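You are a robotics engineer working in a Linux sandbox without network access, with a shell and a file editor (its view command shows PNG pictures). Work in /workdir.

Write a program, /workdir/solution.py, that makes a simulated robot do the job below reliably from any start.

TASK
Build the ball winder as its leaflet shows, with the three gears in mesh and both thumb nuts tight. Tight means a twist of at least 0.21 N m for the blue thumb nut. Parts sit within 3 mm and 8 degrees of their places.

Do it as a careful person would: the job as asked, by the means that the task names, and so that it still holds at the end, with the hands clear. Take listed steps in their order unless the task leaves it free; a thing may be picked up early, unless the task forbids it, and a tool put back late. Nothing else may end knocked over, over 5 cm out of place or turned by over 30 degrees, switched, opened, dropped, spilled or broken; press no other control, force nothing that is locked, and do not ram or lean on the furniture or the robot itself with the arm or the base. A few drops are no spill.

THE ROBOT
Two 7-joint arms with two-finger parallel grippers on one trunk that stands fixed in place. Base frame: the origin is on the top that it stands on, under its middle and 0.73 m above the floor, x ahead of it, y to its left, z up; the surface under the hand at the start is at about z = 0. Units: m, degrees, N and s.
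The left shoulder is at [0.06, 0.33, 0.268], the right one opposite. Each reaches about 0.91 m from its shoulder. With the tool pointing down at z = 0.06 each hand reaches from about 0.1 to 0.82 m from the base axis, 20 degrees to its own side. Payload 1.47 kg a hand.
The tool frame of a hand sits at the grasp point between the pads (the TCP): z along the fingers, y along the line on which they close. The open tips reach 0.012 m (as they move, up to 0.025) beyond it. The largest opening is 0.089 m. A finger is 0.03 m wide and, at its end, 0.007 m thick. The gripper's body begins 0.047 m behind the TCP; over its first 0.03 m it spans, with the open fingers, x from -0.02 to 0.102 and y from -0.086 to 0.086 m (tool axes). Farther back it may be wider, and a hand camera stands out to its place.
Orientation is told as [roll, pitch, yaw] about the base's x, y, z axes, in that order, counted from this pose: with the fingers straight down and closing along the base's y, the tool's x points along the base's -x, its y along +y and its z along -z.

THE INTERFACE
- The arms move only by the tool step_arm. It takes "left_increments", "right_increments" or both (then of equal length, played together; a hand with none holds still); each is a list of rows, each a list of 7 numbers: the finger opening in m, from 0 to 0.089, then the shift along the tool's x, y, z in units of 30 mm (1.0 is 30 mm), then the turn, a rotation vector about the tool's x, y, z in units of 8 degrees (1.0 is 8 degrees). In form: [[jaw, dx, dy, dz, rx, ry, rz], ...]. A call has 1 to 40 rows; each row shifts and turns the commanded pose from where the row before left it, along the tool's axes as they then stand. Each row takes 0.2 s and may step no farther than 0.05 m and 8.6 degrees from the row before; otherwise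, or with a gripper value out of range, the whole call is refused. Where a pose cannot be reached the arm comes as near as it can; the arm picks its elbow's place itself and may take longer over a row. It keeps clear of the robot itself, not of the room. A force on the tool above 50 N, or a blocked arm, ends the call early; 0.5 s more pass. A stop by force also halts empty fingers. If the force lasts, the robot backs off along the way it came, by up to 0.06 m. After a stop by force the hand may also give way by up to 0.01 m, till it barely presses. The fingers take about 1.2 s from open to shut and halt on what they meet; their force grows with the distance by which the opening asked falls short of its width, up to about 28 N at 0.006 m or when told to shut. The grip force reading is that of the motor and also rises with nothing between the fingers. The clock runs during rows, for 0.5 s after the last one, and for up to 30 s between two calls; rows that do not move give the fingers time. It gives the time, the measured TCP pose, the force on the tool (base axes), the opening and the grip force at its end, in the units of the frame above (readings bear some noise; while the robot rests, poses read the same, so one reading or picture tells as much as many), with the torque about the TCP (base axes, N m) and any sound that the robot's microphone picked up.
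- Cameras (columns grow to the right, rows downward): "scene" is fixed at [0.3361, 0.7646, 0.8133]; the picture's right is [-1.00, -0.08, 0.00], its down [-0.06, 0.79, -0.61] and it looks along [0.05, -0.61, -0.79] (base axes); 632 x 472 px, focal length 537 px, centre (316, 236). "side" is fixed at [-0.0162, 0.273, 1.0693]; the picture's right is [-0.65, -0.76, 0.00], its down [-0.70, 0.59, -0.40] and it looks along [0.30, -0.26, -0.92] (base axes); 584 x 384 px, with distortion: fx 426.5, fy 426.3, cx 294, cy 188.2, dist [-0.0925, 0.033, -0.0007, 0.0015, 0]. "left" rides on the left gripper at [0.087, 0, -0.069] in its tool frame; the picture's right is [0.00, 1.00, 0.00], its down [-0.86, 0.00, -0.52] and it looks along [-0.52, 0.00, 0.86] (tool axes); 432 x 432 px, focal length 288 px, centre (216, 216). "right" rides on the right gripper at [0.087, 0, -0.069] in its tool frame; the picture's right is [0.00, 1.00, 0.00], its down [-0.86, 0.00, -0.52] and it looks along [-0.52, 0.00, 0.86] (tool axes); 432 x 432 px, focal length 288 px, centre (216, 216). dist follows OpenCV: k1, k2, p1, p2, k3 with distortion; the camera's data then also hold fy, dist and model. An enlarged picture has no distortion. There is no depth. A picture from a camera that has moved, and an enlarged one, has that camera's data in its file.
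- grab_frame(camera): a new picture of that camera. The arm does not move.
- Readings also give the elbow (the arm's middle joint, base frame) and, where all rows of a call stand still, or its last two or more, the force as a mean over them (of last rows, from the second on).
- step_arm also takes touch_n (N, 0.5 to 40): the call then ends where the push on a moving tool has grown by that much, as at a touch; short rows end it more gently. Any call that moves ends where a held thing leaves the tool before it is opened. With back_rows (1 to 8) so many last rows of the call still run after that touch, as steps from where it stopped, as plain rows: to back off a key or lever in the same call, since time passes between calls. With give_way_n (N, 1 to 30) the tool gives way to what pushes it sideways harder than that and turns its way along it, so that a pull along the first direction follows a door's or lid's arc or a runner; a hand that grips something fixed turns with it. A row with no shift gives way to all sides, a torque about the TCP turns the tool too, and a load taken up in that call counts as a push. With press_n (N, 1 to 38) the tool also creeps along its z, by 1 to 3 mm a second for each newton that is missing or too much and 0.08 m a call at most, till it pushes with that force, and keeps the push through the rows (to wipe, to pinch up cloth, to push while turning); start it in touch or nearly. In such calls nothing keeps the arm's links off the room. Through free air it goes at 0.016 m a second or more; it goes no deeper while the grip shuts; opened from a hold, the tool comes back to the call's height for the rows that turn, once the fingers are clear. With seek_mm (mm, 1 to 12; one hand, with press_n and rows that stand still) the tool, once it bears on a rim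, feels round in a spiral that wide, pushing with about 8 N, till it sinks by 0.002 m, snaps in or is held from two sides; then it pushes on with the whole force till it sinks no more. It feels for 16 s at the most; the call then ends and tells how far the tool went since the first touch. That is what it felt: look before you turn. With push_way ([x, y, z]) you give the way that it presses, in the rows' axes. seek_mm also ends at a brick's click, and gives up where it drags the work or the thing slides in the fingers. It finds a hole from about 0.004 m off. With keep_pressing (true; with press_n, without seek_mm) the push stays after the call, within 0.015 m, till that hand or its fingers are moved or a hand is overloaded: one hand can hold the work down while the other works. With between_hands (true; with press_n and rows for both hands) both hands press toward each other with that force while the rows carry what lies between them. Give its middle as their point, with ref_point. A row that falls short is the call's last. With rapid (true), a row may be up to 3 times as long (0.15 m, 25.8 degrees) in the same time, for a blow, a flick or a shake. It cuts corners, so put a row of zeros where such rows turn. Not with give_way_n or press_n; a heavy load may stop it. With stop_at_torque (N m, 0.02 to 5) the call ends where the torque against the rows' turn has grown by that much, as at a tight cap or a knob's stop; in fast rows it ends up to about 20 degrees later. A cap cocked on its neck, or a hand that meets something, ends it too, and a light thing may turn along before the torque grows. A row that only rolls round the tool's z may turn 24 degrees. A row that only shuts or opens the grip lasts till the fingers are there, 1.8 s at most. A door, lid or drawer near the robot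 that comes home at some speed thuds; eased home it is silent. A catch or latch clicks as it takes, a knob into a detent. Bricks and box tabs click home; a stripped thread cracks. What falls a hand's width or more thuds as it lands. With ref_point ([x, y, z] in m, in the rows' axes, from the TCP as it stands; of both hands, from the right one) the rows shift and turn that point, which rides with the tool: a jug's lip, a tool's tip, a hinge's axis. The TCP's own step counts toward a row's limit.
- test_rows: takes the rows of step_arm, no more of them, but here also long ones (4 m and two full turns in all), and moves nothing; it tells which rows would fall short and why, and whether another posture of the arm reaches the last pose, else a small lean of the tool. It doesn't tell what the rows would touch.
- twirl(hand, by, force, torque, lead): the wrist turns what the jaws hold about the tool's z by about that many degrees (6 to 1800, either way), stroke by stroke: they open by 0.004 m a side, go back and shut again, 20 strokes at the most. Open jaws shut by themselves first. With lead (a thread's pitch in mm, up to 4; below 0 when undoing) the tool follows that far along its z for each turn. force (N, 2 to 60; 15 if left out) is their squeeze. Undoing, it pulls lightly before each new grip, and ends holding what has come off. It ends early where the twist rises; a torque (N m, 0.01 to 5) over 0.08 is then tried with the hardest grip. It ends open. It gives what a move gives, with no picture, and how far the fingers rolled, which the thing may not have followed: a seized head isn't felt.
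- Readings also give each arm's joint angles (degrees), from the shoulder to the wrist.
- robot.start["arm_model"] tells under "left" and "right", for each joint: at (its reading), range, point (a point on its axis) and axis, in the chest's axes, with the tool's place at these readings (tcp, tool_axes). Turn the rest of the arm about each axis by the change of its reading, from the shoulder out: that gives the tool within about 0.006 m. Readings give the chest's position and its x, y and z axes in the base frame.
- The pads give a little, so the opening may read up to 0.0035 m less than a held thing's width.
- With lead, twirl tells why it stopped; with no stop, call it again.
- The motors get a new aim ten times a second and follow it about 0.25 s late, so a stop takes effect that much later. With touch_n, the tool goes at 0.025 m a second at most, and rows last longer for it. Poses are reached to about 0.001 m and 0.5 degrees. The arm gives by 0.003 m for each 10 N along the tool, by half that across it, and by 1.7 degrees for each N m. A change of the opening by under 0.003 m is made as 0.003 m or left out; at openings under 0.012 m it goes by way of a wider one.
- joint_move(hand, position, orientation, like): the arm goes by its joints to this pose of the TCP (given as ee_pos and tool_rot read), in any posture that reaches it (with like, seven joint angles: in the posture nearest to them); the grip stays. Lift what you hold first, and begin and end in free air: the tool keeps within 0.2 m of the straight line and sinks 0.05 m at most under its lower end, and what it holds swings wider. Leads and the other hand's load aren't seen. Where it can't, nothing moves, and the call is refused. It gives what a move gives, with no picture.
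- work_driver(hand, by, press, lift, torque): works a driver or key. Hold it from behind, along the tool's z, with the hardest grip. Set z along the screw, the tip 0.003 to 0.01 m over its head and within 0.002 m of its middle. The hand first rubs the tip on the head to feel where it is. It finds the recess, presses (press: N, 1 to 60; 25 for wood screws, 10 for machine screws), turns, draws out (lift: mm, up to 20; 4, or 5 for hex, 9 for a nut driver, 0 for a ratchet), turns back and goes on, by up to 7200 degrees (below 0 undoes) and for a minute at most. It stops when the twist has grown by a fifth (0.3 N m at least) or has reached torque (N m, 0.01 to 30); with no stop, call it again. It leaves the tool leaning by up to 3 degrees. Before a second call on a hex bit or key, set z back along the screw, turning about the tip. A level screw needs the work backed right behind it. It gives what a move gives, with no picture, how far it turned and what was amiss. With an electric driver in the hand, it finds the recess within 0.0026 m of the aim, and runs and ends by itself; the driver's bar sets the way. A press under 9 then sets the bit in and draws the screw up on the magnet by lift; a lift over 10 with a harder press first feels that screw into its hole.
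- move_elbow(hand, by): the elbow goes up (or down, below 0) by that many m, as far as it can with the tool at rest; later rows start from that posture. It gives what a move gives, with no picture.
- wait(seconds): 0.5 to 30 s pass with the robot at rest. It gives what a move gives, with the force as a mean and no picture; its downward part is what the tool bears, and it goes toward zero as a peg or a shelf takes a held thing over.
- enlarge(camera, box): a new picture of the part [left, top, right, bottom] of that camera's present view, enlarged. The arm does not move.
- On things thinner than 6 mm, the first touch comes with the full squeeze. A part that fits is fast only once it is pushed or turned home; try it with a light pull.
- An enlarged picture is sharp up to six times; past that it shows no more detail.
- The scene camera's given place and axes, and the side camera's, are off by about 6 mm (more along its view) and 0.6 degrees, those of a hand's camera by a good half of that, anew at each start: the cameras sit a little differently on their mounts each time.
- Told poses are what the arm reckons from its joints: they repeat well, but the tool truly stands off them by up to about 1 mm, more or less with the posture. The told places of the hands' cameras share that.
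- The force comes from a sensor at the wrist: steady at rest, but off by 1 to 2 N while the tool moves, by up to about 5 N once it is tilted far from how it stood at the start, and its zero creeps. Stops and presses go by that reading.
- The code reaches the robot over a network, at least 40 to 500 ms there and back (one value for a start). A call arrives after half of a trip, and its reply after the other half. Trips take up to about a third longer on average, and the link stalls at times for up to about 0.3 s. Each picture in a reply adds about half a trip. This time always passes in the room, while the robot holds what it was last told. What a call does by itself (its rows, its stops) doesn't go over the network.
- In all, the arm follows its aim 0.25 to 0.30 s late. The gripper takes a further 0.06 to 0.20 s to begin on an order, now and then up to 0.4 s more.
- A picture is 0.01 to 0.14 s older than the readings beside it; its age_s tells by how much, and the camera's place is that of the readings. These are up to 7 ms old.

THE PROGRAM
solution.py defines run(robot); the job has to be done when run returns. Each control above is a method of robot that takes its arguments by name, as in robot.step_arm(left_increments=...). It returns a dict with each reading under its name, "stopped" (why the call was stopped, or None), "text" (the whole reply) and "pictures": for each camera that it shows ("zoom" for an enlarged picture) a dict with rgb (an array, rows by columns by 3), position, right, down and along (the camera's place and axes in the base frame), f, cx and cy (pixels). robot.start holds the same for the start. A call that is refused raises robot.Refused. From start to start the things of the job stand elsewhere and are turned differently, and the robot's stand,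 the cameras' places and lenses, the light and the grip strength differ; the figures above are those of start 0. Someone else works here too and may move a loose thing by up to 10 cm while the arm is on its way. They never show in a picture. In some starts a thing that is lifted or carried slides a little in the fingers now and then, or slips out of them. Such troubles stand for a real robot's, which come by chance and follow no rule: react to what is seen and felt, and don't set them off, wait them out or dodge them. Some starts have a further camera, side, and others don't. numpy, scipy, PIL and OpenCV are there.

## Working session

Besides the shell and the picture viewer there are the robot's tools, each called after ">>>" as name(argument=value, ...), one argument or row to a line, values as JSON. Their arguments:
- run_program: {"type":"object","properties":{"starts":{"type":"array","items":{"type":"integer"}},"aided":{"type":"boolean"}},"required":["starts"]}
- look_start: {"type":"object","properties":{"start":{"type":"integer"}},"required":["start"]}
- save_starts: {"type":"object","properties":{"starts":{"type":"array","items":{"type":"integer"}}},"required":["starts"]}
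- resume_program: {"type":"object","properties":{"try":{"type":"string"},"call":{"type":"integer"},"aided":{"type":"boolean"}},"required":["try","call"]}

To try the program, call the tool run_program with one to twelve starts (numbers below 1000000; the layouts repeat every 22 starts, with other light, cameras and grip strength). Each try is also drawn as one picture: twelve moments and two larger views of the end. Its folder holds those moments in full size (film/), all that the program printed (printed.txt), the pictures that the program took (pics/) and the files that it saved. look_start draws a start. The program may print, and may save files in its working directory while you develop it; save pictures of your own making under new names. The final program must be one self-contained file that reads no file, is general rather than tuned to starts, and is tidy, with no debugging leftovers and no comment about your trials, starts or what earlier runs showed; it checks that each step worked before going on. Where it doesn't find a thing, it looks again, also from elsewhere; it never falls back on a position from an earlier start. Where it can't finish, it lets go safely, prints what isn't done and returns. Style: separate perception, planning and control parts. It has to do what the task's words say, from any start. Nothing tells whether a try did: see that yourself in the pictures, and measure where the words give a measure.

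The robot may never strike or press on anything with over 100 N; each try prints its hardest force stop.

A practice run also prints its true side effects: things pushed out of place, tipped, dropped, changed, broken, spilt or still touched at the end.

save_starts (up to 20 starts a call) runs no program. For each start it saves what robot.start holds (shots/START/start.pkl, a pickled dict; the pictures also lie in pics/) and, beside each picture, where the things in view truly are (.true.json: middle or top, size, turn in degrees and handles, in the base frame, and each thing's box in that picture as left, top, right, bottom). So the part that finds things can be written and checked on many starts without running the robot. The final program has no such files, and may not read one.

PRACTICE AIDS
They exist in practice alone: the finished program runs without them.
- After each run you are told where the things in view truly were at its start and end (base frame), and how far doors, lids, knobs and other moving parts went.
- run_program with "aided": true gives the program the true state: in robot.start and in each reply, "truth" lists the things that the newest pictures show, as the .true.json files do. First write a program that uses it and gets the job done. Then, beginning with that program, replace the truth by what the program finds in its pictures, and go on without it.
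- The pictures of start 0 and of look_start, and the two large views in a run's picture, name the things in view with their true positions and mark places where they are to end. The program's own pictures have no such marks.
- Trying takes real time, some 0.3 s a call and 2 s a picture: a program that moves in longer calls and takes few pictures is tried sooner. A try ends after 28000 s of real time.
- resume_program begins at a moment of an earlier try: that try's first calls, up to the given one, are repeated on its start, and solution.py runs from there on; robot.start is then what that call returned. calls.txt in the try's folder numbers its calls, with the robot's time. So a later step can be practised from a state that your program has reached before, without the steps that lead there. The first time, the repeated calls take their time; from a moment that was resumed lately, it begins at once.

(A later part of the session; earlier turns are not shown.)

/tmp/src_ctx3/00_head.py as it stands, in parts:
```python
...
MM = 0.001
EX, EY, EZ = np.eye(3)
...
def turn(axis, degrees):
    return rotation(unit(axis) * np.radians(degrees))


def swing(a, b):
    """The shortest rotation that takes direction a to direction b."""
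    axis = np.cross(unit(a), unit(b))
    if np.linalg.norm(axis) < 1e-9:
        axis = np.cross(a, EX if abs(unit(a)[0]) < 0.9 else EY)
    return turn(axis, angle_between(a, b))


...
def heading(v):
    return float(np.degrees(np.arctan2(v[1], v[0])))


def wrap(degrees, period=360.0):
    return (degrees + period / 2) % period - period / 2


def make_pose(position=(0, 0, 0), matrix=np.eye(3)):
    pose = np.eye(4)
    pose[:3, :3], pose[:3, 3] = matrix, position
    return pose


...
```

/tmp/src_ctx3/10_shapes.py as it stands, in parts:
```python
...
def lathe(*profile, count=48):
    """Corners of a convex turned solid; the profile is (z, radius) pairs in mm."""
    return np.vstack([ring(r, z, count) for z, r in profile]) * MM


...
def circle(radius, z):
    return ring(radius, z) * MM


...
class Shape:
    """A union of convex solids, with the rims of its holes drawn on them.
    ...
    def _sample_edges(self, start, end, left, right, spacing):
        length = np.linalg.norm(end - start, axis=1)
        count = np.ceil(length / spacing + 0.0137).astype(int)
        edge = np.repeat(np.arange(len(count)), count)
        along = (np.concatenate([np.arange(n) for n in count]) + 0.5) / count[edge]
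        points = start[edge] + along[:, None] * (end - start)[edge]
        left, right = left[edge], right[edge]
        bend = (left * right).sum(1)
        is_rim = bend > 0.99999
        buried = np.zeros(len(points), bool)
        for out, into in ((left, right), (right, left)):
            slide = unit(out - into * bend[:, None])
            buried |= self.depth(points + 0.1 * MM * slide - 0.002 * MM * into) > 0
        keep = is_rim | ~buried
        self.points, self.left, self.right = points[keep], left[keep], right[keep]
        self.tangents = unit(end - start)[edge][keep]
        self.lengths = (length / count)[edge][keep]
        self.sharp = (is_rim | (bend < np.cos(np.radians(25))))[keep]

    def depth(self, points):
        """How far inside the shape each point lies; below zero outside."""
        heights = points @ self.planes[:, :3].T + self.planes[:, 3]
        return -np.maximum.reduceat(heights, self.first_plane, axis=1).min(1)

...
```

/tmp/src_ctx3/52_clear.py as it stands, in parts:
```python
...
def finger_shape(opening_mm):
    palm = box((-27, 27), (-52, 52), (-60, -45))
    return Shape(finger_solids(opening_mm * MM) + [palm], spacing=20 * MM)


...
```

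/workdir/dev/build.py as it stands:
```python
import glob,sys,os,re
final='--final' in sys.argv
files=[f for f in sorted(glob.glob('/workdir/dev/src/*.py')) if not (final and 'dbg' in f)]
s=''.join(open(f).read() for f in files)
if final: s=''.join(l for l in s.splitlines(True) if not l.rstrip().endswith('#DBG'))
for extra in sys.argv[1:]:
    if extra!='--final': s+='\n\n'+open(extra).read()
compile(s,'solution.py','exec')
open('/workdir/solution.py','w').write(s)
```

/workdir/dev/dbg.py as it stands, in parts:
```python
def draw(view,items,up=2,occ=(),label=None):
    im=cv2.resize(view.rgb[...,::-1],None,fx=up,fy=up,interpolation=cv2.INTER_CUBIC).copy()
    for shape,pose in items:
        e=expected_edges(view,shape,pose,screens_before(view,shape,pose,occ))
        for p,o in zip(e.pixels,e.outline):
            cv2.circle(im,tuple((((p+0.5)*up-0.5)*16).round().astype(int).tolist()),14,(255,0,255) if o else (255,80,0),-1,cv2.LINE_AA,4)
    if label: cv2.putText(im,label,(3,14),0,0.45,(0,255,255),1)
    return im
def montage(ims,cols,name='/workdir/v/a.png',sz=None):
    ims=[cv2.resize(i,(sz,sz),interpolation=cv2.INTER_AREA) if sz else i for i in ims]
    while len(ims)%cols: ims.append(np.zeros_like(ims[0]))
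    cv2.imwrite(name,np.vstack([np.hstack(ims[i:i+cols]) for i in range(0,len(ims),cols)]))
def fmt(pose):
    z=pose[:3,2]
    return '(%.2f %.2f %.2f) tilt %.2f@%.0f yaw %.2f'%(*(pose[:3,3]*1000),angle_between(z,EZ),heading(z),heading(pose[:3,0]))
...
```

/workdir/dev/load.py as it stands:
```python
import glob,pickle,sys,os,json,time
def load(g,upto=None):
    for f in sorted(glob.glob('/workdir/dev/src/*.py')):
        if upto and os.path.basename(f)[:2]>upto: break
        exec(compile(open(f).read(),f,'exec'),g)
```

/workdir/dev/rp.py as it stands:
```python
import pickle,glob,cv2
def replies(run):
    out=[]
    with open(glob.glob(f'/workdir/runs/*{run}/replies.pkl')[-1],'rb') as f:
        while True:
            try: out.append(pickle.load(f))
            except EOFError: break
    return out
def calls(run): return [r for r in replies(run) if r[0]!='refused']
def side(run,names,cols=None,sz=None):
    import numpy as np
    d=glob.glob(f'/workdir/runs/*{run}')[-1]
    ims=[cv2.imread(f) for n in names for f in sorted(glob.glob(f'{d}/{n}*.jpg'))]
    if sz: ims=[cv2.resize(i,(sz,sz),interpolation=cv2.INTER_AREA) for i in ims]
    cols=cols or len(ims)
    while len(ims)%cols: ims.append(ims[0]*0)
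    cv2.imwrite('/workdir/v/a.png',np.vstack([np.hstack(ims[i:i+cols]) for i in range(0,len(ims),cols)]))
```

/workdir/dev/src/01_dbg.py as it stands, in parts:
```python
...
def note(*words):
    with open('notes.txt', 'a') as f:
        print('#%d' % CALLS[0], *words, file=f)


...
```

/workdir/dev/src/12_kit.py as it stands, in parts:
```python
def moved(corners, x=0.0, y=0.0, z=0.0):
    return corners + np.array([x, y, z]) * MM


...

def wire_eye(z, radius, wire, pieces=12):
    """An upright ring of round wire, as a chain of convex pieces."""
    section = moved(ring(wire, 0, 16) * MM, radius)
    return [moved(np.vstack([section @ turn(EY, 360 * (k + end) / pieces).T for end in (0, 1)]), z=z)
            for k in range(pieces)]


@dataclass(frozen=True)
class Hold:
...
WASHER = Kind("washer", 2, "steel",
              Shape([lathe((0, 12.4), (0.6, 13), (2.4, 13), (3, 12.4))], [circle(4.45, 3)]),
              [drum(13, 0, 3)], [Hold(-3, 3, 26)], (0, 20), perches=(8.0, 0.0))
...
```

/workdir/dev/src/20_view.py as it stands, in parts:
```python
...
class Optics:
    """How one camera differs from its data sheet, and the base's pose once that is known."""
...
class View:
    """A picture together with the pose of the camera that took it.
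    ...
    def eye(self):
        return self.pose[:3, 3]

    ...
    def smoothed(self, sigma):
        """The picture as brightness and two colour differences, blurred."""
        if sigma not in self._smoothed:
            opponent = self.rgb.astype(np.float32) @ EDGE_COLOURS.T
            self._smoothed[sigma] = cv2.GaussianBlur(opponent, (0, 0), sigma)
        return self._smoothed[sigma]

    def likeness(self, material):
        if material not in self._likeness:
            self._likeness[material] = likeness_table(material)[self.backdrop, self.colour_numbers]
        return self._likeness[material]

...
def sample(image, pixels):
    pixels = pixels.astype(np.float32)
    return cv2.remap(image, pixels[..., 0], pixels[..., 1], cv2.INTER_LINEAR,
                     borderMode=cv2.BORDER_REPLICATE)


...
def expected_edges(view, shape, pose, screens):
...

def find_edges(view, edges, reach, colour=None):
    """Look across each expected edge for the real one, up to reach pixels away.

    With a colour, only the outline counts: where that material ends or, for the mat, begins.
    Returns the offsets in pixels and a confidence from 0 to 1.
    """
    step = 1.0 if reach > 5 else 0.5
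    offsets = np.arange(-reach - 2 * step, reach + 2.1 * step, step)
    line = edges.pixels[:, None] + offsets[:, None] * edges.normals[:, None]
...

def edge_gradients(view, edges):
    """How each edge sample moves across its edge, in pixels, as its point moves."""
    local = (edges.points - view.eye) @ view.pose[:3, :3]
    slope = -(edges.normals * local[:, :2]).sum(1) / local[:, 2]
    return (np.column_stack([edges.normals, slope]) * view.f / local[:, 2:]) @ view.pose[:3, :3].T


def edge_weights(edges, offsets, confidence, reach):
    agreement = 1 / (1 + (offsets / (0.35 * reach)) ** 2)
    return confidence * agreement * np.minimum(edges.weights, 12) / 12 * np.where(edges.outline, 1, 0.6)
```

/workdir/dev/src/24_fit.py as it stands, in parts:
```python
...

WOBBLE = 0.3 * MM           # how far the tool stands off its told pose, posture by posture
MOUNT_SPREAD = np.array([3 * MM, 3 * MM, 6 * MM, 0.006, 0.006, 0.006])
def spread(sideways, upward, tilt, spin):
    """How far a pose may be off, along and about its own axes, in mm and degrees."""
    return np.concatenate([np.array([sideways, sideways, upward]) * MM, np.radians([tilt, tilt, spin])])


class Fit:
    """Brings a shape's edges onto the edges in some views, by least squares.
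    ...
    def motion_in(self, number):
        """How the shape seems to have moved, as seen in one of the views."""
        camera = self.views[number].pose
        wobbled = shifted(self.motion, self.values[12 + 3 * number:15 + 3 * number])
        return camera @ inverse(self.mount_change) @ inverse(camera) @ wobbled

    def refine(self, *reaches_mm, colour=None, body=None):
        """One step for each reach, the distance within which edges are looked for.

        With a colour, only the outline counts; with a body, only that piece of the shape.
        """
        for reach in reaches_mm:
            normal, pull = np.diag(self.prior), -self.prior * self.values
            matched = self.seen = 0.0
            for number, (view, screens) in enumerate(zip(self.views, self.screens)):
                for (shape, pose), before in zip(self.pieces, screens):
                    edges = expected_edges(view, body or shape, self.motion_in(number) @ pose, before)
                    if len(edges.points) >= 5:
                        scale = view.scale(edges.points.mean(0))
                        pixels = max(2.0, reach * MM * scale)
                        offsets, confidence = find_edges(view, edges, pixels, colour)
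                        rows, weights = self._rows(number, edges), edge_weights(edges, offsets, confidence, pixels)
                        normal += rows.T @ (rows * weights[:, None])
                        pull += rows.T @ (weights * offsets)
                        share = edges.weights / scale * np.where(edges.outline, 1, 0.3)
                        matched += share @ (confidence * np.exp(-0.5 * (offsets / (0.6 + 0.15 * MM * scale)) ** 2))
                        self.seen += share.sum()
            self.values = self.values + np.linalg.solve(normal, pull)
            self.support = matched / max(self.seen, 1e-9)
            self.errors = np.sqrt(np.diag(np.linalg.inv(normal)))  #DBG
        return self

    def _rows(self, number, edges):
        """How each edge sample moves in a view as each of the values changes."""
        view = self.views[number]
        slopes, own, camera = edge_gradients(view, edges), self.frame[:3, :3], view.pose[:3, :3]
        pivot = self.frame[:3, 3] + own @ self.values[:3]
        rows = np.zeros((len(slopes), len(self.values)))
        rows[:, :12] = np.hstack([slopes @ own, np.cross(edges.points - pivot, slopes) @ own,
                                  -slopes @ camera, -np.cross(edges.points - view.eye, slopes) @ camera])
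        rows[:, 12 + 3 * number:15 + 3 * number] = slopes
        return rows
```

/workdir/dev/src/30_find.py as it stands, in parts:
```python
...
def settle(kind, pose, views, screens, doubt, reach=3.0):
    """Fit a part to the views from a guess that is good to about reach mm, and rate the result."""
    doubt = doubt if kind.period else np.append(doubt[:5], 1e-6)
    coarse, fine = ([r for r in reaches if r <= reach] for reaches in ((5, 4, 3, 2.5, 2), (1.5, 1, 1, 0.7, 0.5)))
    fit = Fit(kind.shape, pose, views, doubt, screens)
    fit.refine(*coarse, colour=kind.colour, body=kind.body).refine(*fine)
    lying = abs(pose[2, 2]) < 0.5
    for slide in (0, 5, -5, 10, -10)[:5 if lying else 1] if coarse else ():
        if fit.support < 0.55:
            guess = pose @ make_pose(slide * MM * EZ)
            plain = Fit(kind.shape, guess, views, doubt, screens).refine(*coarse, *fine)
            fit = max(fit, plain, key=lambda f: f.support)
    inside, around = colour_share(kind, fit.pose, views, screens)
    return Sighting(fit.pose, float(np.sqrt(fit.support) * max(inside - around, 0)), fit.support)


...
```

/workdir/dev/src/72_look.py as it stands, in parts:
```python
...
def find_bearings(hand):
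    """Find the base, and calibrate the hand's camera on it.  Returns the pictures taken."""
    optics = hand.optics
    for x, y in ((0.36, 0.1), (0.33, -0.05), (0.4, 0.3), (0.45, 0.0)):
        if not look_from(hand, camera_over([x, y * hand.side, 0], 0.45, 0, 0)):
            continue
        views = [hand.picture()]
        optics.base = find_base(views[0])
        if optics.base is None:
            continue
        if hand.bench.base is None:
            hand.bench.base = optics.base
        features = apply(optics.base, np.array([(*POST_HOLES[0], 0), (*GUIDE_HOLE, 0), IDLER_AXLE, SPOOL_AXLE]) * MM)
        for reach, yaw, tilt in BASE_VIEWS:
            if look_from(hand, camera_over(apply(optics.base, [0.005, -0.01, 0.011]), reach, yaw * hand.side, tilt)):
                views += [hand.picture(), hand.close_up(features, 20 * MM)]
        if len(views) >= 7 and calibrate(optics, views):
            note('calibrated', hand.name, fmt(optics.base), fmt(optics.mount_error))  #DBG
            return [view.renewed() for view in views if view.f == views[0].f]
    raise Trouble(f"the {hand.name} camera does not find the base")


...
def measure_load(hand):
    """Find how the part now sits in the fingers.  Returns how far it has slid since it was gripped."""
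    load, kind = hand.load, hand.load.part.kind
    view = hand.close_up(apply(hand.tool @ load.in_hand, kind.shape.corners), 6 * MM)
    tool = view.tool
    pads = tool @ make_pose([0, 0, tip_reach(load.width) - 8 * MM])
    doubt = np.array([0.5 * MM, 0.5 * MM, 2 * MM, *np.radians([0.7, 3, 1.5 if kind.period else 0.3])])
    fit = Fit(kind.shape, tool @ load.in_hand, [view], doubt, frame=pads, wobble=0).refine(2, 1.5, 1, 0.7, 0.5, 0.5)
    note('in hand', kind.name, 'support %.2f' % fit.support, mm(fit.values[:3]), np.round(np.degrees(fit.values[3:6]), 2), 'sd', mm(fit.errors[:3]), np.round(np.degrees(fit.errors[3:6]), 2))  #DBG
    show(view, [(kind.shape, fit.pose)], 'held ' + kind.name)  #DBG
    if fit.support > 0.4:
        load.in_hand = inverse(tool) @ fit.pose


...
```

View /workdir/v/a.png

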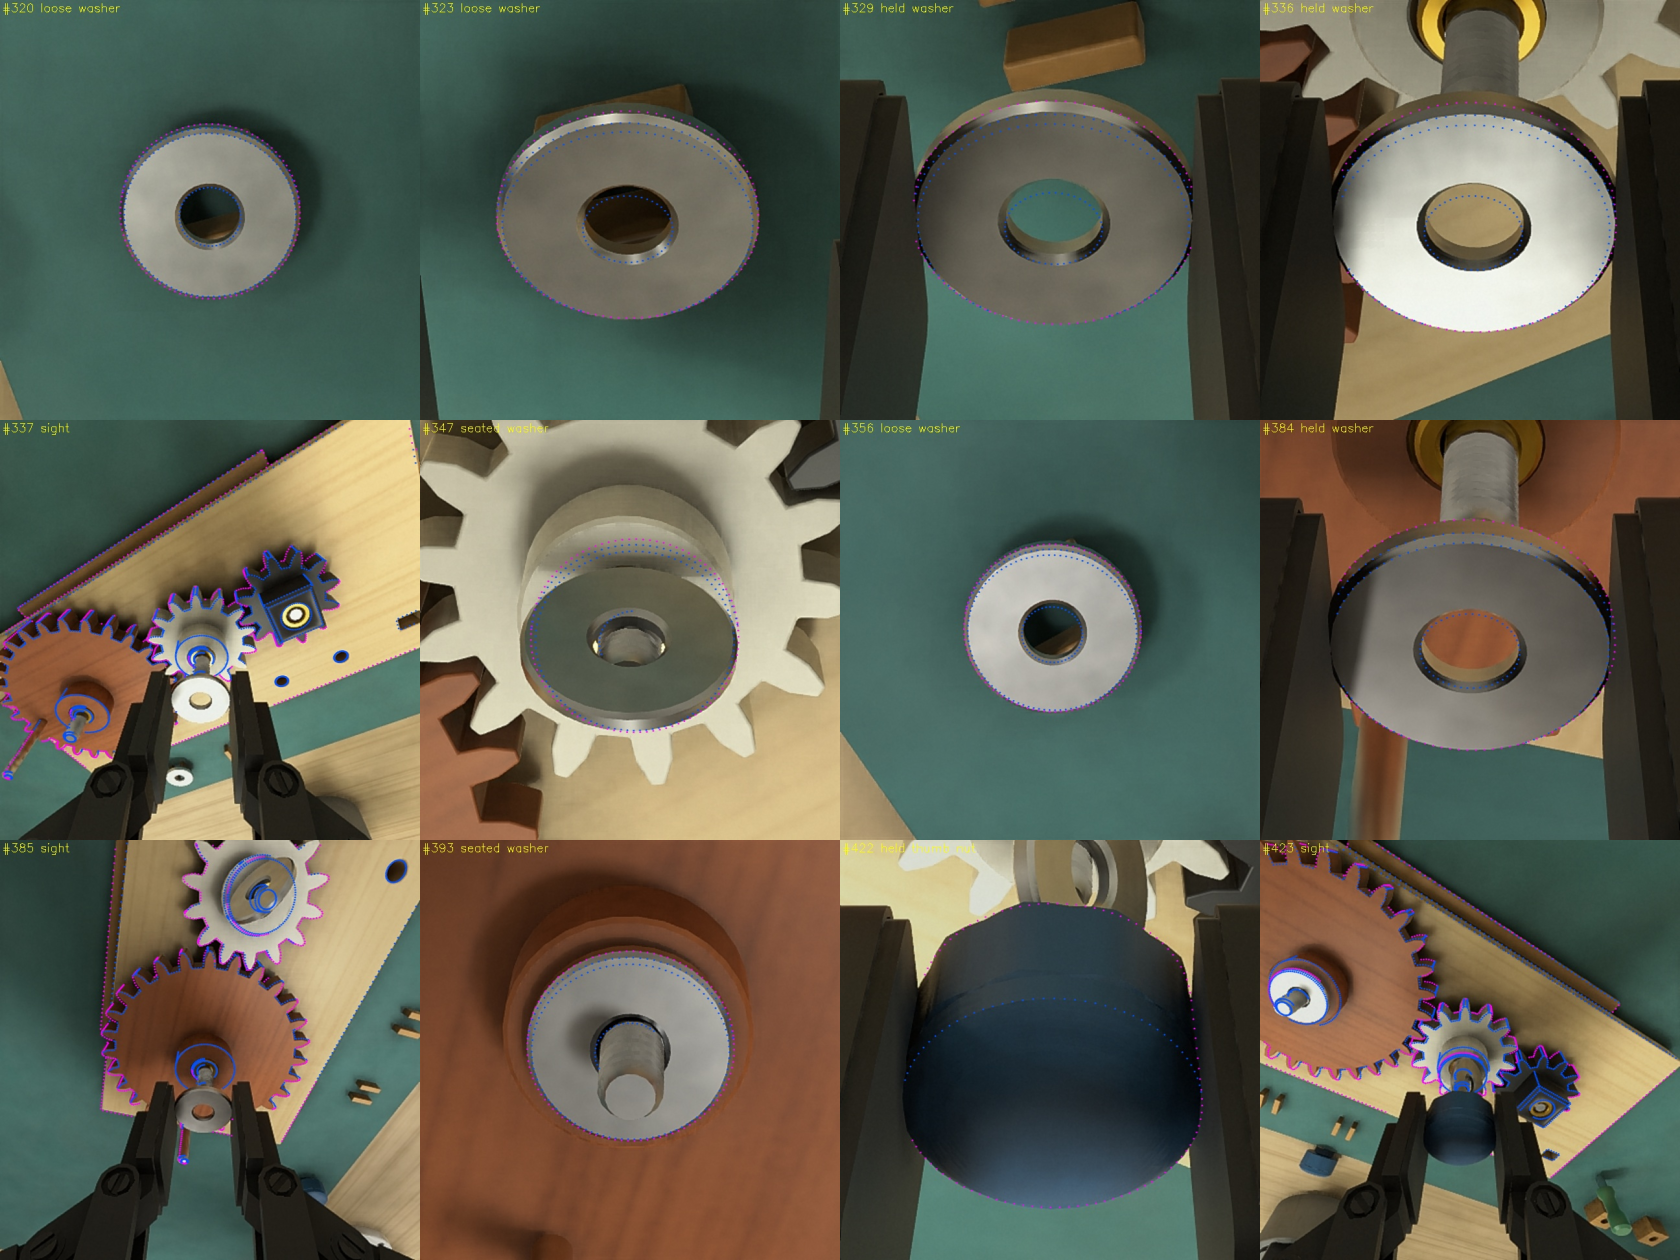

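```bash
cd /workdir/dev; cat > rv.py <<'E'
# rebuild the Views of a run from replies.pkl
from load import *; load(globals()); exec(open('/workdir/dev/dbg.py').read())
import rp,re
np.set_printoptions(precision=2,suppress=True,linewidth=170)
def parse(s):
    m=re.search(r'\(([-\d.]+) ([-\d.]+) ([-\d.]+)\) tilt ([-\d.]+)@([-\d.]+) yaw ([-\d.]+)',s);x,y,z,t,h,yaw=map(float,m.groups())
    R=swing(EZ,turn(EZ,h)@turn(EY,t)@EZ) if t>1e-6 else np.eye(3)
    best=min(np.arange(-180,180,0.05),key=lambda a:abs(wrap(heading(R@[np.cos(np.radians(a)),np.sin(np.radians(a)),0])-yaw)))
    return make_pose(np.array([x,y,z])*MM,R@turn(EZ,best))
class Run:
    def __init__(s,run):
        s.dir=glob.glob(f'/workdir/runs/*{run}')[-1]; s.calls=rp.calls(run); s.notes=open(s.dir+'/notes.txt').read().splitlines()
        s.optics={}
        if os.path.exists(s.dir+'/optics.pkl'):
            for h,(m,g,b) in pickle.load(open(s.dir+'/optics.pkl','rb')).items(): s.optics[h]=Optics(m,g,b)
        else:
          for l in s.notes:
            if ' calibrated ' in l:
                h=l.split()[2];a,b=re.findall(r'\([^)]*\) tilt \S+ yaw \S+',l);s.optics[h]=Optics(parse(b),np.ones(3),parse(a))
    def reading(s,n):
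        while 'left_ee_pos' not in s.calls[n][2]: n-=1
        return s.calls[n][2]
    def view(s,n,fingers=True):
        c,a,r=s.calls[n];h=a['camera'];p=r['pictures']['zoom' if c=='enlarge' else h];p=dict(p,rgb=cv2.imdecode(p['rgb'],1))
        v=View(p,s.optics[h])
        return View(p,s.optics[h],[(finger_shape(int(s.reading(n)[h+'_opening']/MM)),v.tool)] if fingers else [])
    def pics(s,a,b): return [n for n in range(a,b+1) if s.calls[n][0] in('enlarge','grab_frame')]
E
cat > t30.py <<'E'
from rv import *
R=Run('019_start3')
def annulus(profile,count=32):
    section=np.array([(r,0,z) for z,r in profile])*MM
    return [np.vstack([section@turn(EZ,360*(k+end)/count).T for end in (0,1)]) for k in range(count)]
def W(p):
    ro,ri,h,co,ci=p
    return Shape(annulus([(0,ro-co),(co,ro),(h-co,ro),(h,ro-co),(h,ri+ci),(h-ci,ri),(ci,ri),(0,ri+ci)]))
print(R.pics(348,372))
sets=[([R.view(n) for n in R.pics(348,372)],make_pose([0.175,0.0795,0.017])),([R.view(n) for n in (320,323)],make_pose([0.1755,0.020,0.0175]))]
def score(p,show=False):
    s=W(p);tot=0;ims=[]
    for vs,P in sets:
        f=Fit(s,P,vs,spread(1,1,0.05,0.001)).refine(1.5,1,0.7,0.5,0.3,0.3)
        tot+=f.support*len(vs)
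        if show: print(fmt(f.pose),f.support); ims+=[draw(v,[(s,f.motion_in(i)@P)],1.5) for i,v in enumerate(vs)]
    if show: montage(ims[-6:],3,sz=560)
    return tot/8
p=np.array([13,4.5,3,0.8,0.75]);best=score(p);print(best)
for st in (0.2,0.1,0.05):
  for it in range(2):
    for i in range(5):
        for d in (st,-st):
            q=p.copy();q[i]+=d;sc=score(q)
            if sc>best: best,p=sc,q
  print(p,best)
score(p,True)
E
time python3 t30.py
```

```text
[356, 360, 363, 368, 371]
0.5347210432996496
[13.    4.3   3.    0.6   0.75] 0.6136396069422732
[13.    4.3   2.9   0.6   0.75] 0.6152445422113734
[12.95  4.3   2.9   0.55  0.7 ] 0.6158582823282208
(175.31 79.52 17.58) tilt 0.02@79 yaw -0.00 0.6780525762497605
(175.79 20.87 19.15) tilt 0.01@-80 yaw 0.00 0.7683016886884823
real	0m15.442s
user	0m21.273s
sys	0m0.257s
```

View /workdir/v/a.png

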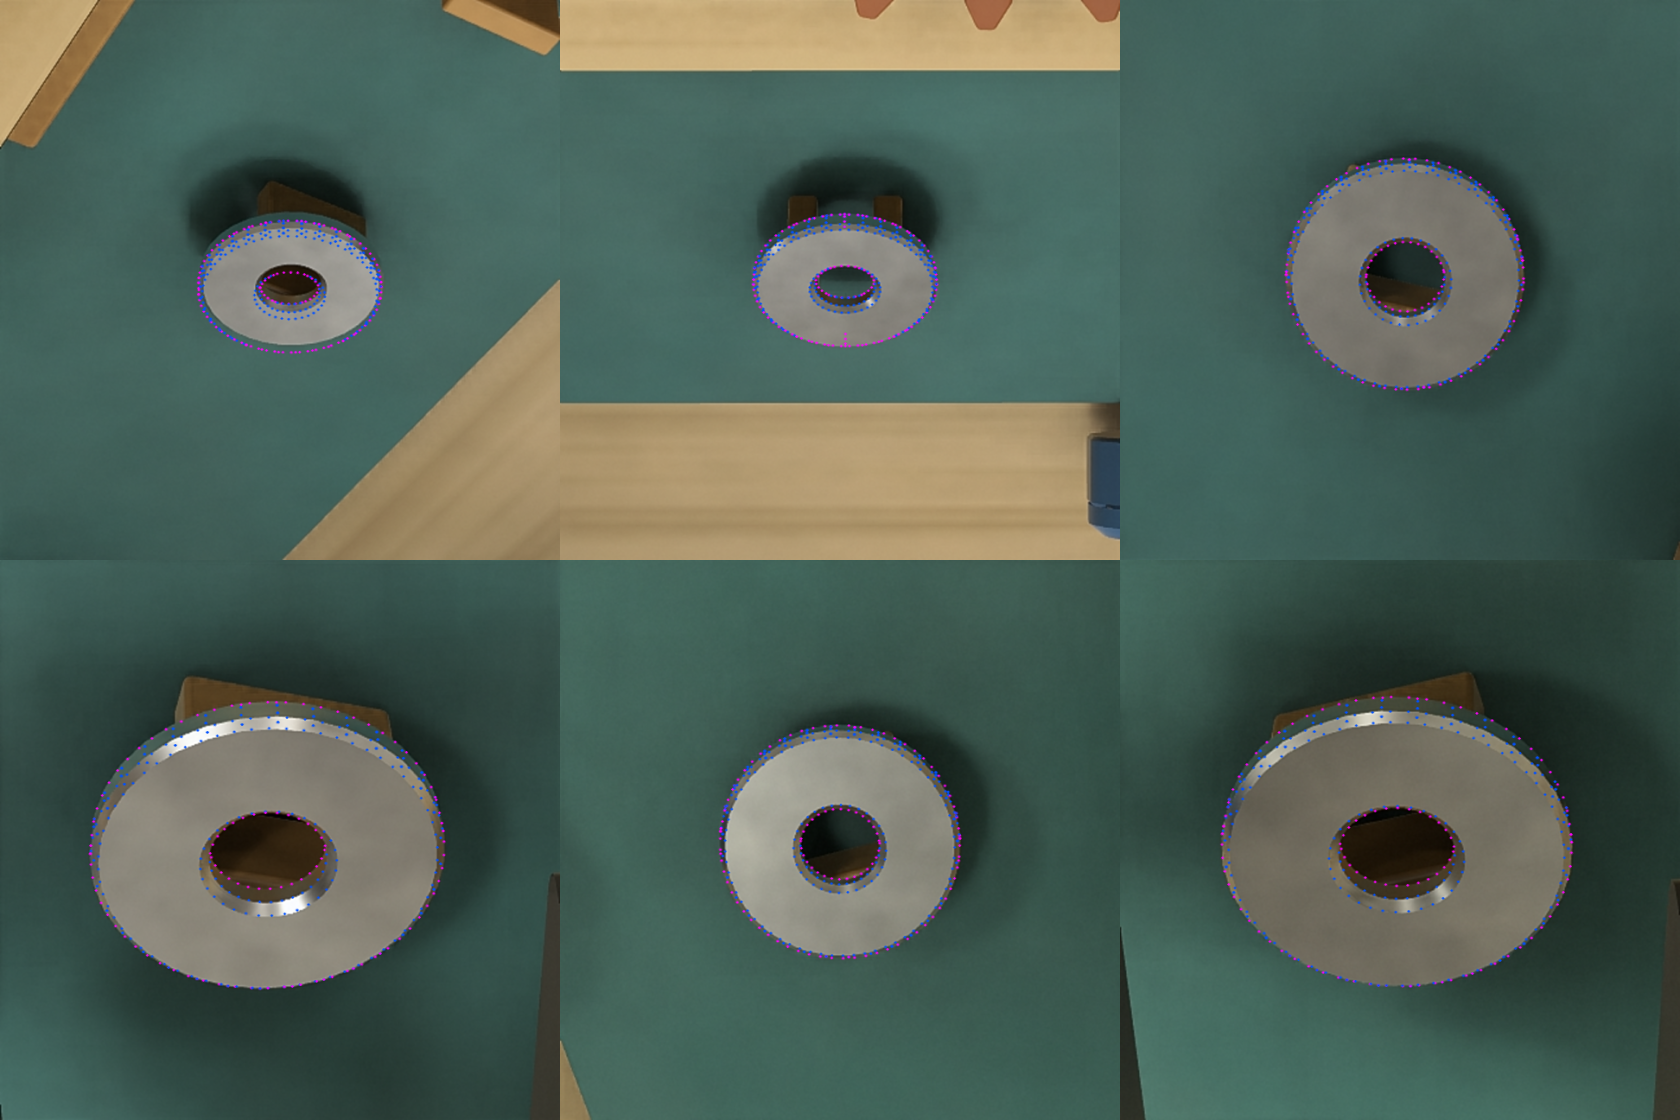

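```bash
cd /workdir/dev; cat > ed.py <<'E'
def sub(f,a,b,n=1):
    f='/workdir/dev/src/'+f
    s=open(f).read(); assert s.count(a)>=1,(f,a[:60]); assert n!=1 or s.count(a)==1,('many',f,a[:60]); open(f,'w').write(s.replace(a,b))
def between(f,a,b,new):
    f='/workdir/dev/src/'+f
    s=open(f).read(); i=s.index(a); j=s.index(b,i) if b else len(s); open(f,'w').write(s[:i]+new+s[j:])
E
python3 - <<'E'
from ed import *
sub('10_shapes.py','''            buried |= self.depth(points + 0.1 * MM * slide - 0.002 * MM * into) > 0
''','''            buried |= self.depth(points + 0.1 * MM * slide - 0.002 * MM * into) > 0
            buried |= self.depth(points - 0.1 * MM * slide + 0.002 * MM * into) > 0
''')
between('20_view.py','def find_edges','def edge_gradients','''def edge_profiles(view, edges, reach):
    """Look across each expected edge, up to reach pixels away.

    Returns the offsets and pixels looked at, the contrast at each, and how strong an edge peaks there.
    """
    step = 1.0 if reach > 5 else 0.5
    offsets = np.arange(-reach - 2 * step, reach + 2.1 * step, step)
    line = edges.pixels[:, None] + offsets[:, None] * edges.normals[:, None]
    side = (edges.normals[:, ::-1] * [1, -1])[:, None]
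    image = view.smoothed(1.5 if reach > 5 else 0.9)
    before, after = sample(image, line - 1.2 * side), sample(image, line + 1.2 * side)
    colours = (before + after) / 2
    gain = np.sqrt(60 / (colours[:, 1:-1, 0] + 25))
    across = np.linalg.norm(colours[:, 2:] - colours[:, :-2], axis=2) / (2 * step) * gain
    lengthways = np.linalg.norm(after - before, axis=2)[:, 1:-1] / 2.4 * gain
    peaks = (across[:, 1:-1] >= across[:, :-2]) & (across[:, 1:-1] > across[:, 2:])
    return offsets[2:-2], line[:, 2:-2], across, np.maximum(across - 1.5 * lengthways, 0)[:, 1:-1] * peaks


def edge_quality(strength):
    return strength ** 2 / (strength ** 2 + 4.0)


def find_edges(view, edges, reach, colour=None):
    """Look across each expected edge for the real one, up to reach pixels away.

    With a colour, only the outline counts: where that material ends or, for the mat, begins.
    Returns the offsets in pixels and a confidence from 0 to 1.
    """
    offsets, line, across, strength = edge_profiles(view, edges, reach)
    step, quality = offsets[1] - offsets[0], edge_quality(strength)
    merit = quality * (1 + strength) ** 0.3 * np.exp(-0.5 * (offsets / (0.6 * reach)) ** 2)
    if colour:
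        inside = (sample(view.likeness(colour), line) - 0.5) * (-1 if colour == "mat" else 1)
        gain = np.cumsum(inside, axis=1) * step
        quality *= edges.outline[:, None] * np.exp((gain - gain.max(1, keepdims=True)) / 2.5)
        merit = quality * (1 + strength) ** 0.3
    best = merit.argmax(1)
    rows = np.arange(len(best))
    low, peak, high = (across[rows, best + k] for k in range(3))
    fraction = np.clip(0.5 * (low - high) / np.minimum(low - 2 * peak + high, -1e-6), -0.5, 0.5)
    return offsets[best] + fraction * step, quality[rows, best]


''')
between('24_fit.py','    def refine(','    def _rows','''    def _edges(self, body=None):
        """For each view and piece: the edges expected, the pixels per metre there, and their rows."""
        for number, (view, screens) in enumerate(zip(self.views, self.screens)):
            for (shape, pose), before in zip(self.pieces, screens):
                edges = expected_edges(view, body or shape, self.motion_in(number) @ pose, before)
                if len(edges.points) >= 5:
                    yield view, edges, view.scale(edges.points.mean(0)), self._rows(number, edges)

    def search(self, limits):
        """Try a grid of motions within these limits, and take the one that meets the most edges."""
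        lever = np.repeat([1, self.pieces[0][0].reach], 3)
        counts = np.ceil(limits * lever / (0.3 * MM))
        while np.prod(2 * counts + 1) > 5000:
            counts = np.ceil(counts * 0.9 - 0.5).clip(counts > 0)
        grid = np.array(list(itertools.product(*(np.arange(-n, n + 1) * limit / max(n, 1)
                                                 for n, limit in zip(counts, limits)))), np.float32)
        tolerance = 0.6 * (limits * lever / np.maximum(counts, 1)).max()
        votes = np.zeros(len(grid))
        for view, edges, scale, rows in self._edges():
            moves = rows[:, :6].astype(np.float32) @ grid.T
            offsets, _, _, strength = edge_profiles(view, edges, float(np.abs(moves).max()) + 2)
            step = offsets[1] - offsets[0]
            blur = np.hypot(tolerance * scale, 0.7) / step
            met = cv2.GaussianBlur(edge_quality(strength), (int(2.5 * blur) * 2 + 1, 1), blur) * blur
            index = ((moves - offsets[0]) / step + 0.5).astype(np.int32)
            share = edges.weights / scale * np.where(edges.outline, 1, 0.6)
            votes += share @ np.take_along_axis(np.minimum(met, 0.4), index, axis=1)
        votes *= 1 - 0.04 * ((grid / np.maximum(limits, 1e-9)) ** 2).sum(1)
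        self.values[:6] += grid[votes.argmax()] * (votes.max() > 0)
        return self

    def refine(self, *reaches_mm, colour=None, body=None):
        """One step for each reach, the distance within which edges are looked for.

        With a colour, only the outline counts; with a body, only that piece of the shape.
        """
        for reach in reaches_mm:
            normal, pull = np.diag(self.prior), -self.prior * self.values
            matched = self.seen = 0.0
            for view, edges, scale, rows in self._edges(body):
                pixels = max(2.0, reach * MM * scale)
                offsets, confidence = find_edges(view, edges, pixels, colour)
                weights = edge_weights(edges, offsets, confidence, pixels)
                normal += rows.T @ (rows * weights[:, None])
                pull += rows.T @ (weights * offsets)
                share = edges.weights / scale * np.where(edges.outline, 1, 0.3)
                matched += share @ (confidence * np.exp(-0.5 * (offsets / (0.6 + 0.15 * MM * scale)) ** 2))
                self.seen += share.sum()
            self.values = self.values + np.linalg.solve(normal, pull)
            self.support = matched / max(self.seen, 1e-9)
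            self.errors = np.sqrt(np.diag(np.linalg.inv(normal)))  #DBG
        return self

''')
E
python3 - <<'E'
s=open('t30.py').read()
s=s.replace(".refine(1.5,1,0.7,0.5,0.3,0.3)",".search(spread(2,2,0,0)).refine(0.7,0.5,0.3,0.3)")
s=s.replace("p=np.array([13,4.5,3,0.8,0.75])","p=np.array([13,4.3,3,0.6,0.7])").replace("for st in (0.2,0.1,0.05)","for st in (0.1,0.05)")
open('t30.py','w').write(s)
E
time python3 t30.py; grep -h calibrated ../runs/*/notes.txt | cut -c1-150
```

```text
[356, 360, 363, 368, 371]
0.5954172402618338
[12.9  4.3  2.9  0.5  0.8] 0.6408042480034437
[12.9   4.3   2.9   0.55  0.75] 0.6446185106930673
(175.34 79.51 17.41) tilt 0.02@94 yaw 0.00 0.6922715217144139
(175.86 21.10 19.58) tilt 0.01@-88 yaw 0.00 0.8477952384862344
#37 calibrated left (344.58 39.21 30.18) tilt 0.11@110 yaw 0.1 (-0.74 -2.71 -1.91) tilt 0.36@-112 yaw -0.2
#88 calibrated right (344.73 39.93 28.91) tilt 0.06@69 yaw -0.1 (-2.00 -4.03 -6.94) tilt 0.16@73 yaw 0.3
#32 calibrated left (345.25 -10.59 29.22) tilt 0.06@18 yaw -0.1 (-1.00 -1.93 -0.48) tilt 0.25@49 yaw 0.3
#83 calibrated right (345.00 -10.61 29.23) tilt 0.03@-32 yaw -0.0 (-0.29 -1.00 -4.83) tilt 0.14@-96 yaw -0.1
#37 calibrated left (344.75 39.21 29.91) tilt 0.10@113 yaw 0.0 (-0.59 -2.58 -1.56) tilt 0.37@-115 yaw -0.2
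#88 calibrated right (344.77 39.95 28.75) tilt 0.06@72 yaw -0.1 (-2.08 -4.07 -6.78) tilt 0.17@66 yaw 0.3
#34 calibrated left (295.59 -9.40 29.18) tilt 0.05@-50 yaw 0.2 (3.86 -2.67 3.36) tilt 0.30@-95 yaw 0.1
#81 calibrated right (295.20 -10.30 29.57) tilt 0.05@153 yaw 0.2 (2.92 -0.32 -1.91) tilt 0.37@110 yaw 0.1
#42 calibrated left (345.36 -60.26 30.55) tilt 0.07@163 yaw -0.1 (-0.50 1.67 -3.66) tilt 0.41@-146 yaw 0.6
#93 calibrated right (344.33 -60.09 28.88) tilt 0.05@166 yaw 0.0 (2.37 -0.10 3.28) tilt 0.32@174 yaw -0.0
#34 calibrated left (295.75 -9.43 29.87) tilt 0.05@-42 yaw 0.1 (4.04 -2.19 2.74) tilt 0.33@-107 yaw 0.2
#81 calibrated right (294.98 -10.12 28.77) tilt 0.05@179 yaw 0.3 (2.79 -0.86 -1.37) tilt 0.39@102 yaw 0.1
real	0m11.226s
user	0m21.033s
sys	0m0.243s
```

View /workdir/v/a.png

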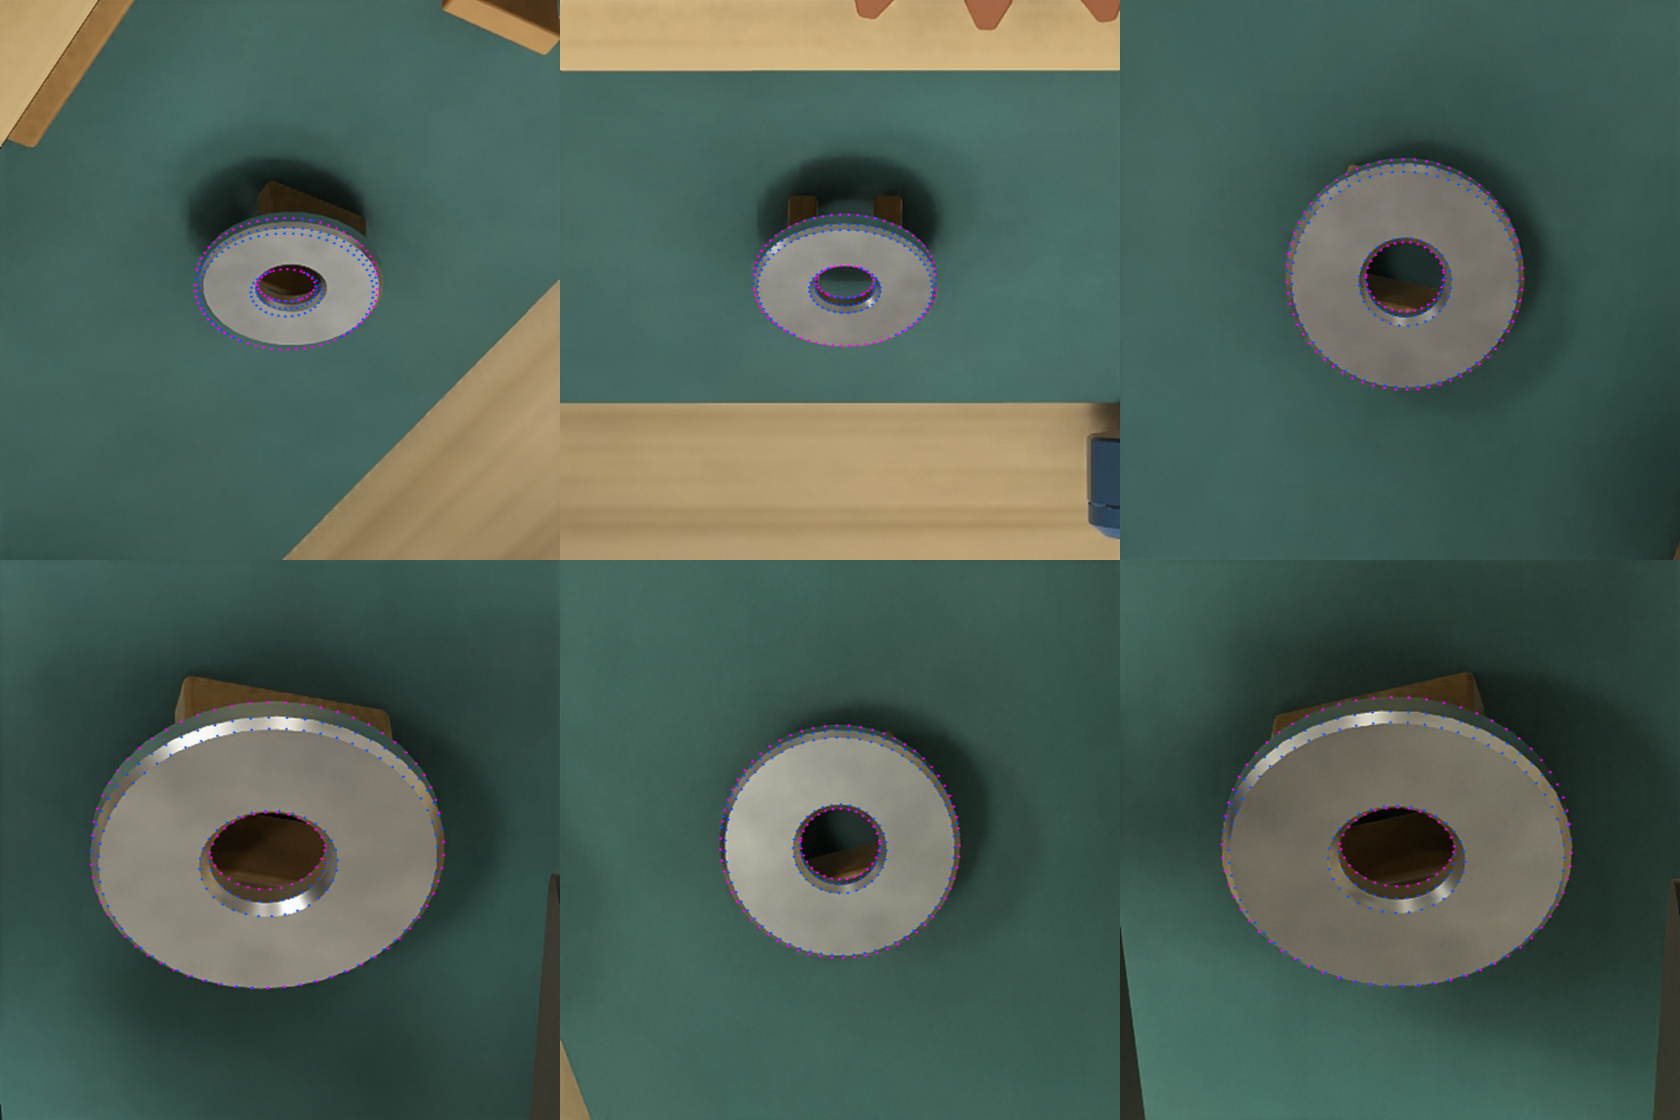

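```bash
cd /workdir/dev; python3 - <<'E'
from ed import *
sub('12_kit.py','''def wire_eye(''','''def annulus(*profile, count=32):
    """A ring with a convex section of (z, radius) pairs in mm, as a chain of convex pieces."""
    section = np.array([(radius, 0, z) for z, radius in profile]) * MM
    return [np.vstack([section @ turn(EZ, 360 * (k + end) / count).T for end in (0, 1)]) for k in range(count)]


def wire_eye(''')
between('12_kit.py','def wire_eye(','@dataclass(frozen','''def wire_eye(z, radius, wire):
    """An upright ring of round wire."""
    section = [(wire * np.sin(a), radius + wire * np.cos(a)) for a in np.arange(16) * np.pi / 8]
    return [moved(piece @ turn(EX, 90).T, z=z) for piece in annulus(*section, count=12)]


''')
sub('12_kit.py','''Shape([lathe((0, 12.4), (0.6, 13), (2.4, 13), (3, 12.4))], [circle(4.45, 3)]),''','''Shape(annulus((0, 12.4), (0.6, 13), (2.4, 13), (3, 12.4), (3, 5.05), (2.25, 4.3), (0.75, 4.3), (0, 5.05))),''')
sub('24_fit.py','WOBBLE = 0.3 * MM ','WOBBLE = 0.5 * MM ')
sub('30_find.py','''    fit.refine(*coarse, colour=kind.colour, body=kind.body).refine(*fine)
''','''    fit.refine(*coarse, colour=kind.colour, body=kind.body)
    fit.search(np.minimum(2 * doubt, spread(1.5, 1.5, 0, 0))).refine(*fine)
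''')
sub('30_find.py','(1.5, 1, 1, 0.7, 0.5)))','(1, 1, 0.7, 0.5)))')
sub('72_look.py','''frame=pads, wobble=0).refine(2, 1.5, 1, 0.7, 0.5, 0.5)''','''frame=pads, wobble=0)
    fit.search(spread(2, 3, 0, 0)).refine(1, 1, 0.7, 0.5, 0.3)''')
sub('72_look.py','doubt = np.array([0.5 * MM, 0.5 * MM, 2 * MM,','doubt = np.array([1 * MM, 1 * MM, 2 * MM,')
sub('72_look.py','''            note('calibrated', hand.name, fmt(optics.base), fmt(optics.mount_error))  #DBG
''','''            note('calibrated', hand.name, fmt(optics.base), fmt(optics.mount_error)); keep_optics(hand.rig)  #DBG
''')
open('src/01_dbg.py','a').write('''

def keep_optics(rig):
    import pickle
    pickle.dump({n: (h.optics.mount_error, h.optics.gains, h.optics.base) for n, h in rig.hands.items()}, open('optics.pkl', 'wb'))
''')
E
python3 build.py
```

```text
(no output)
```

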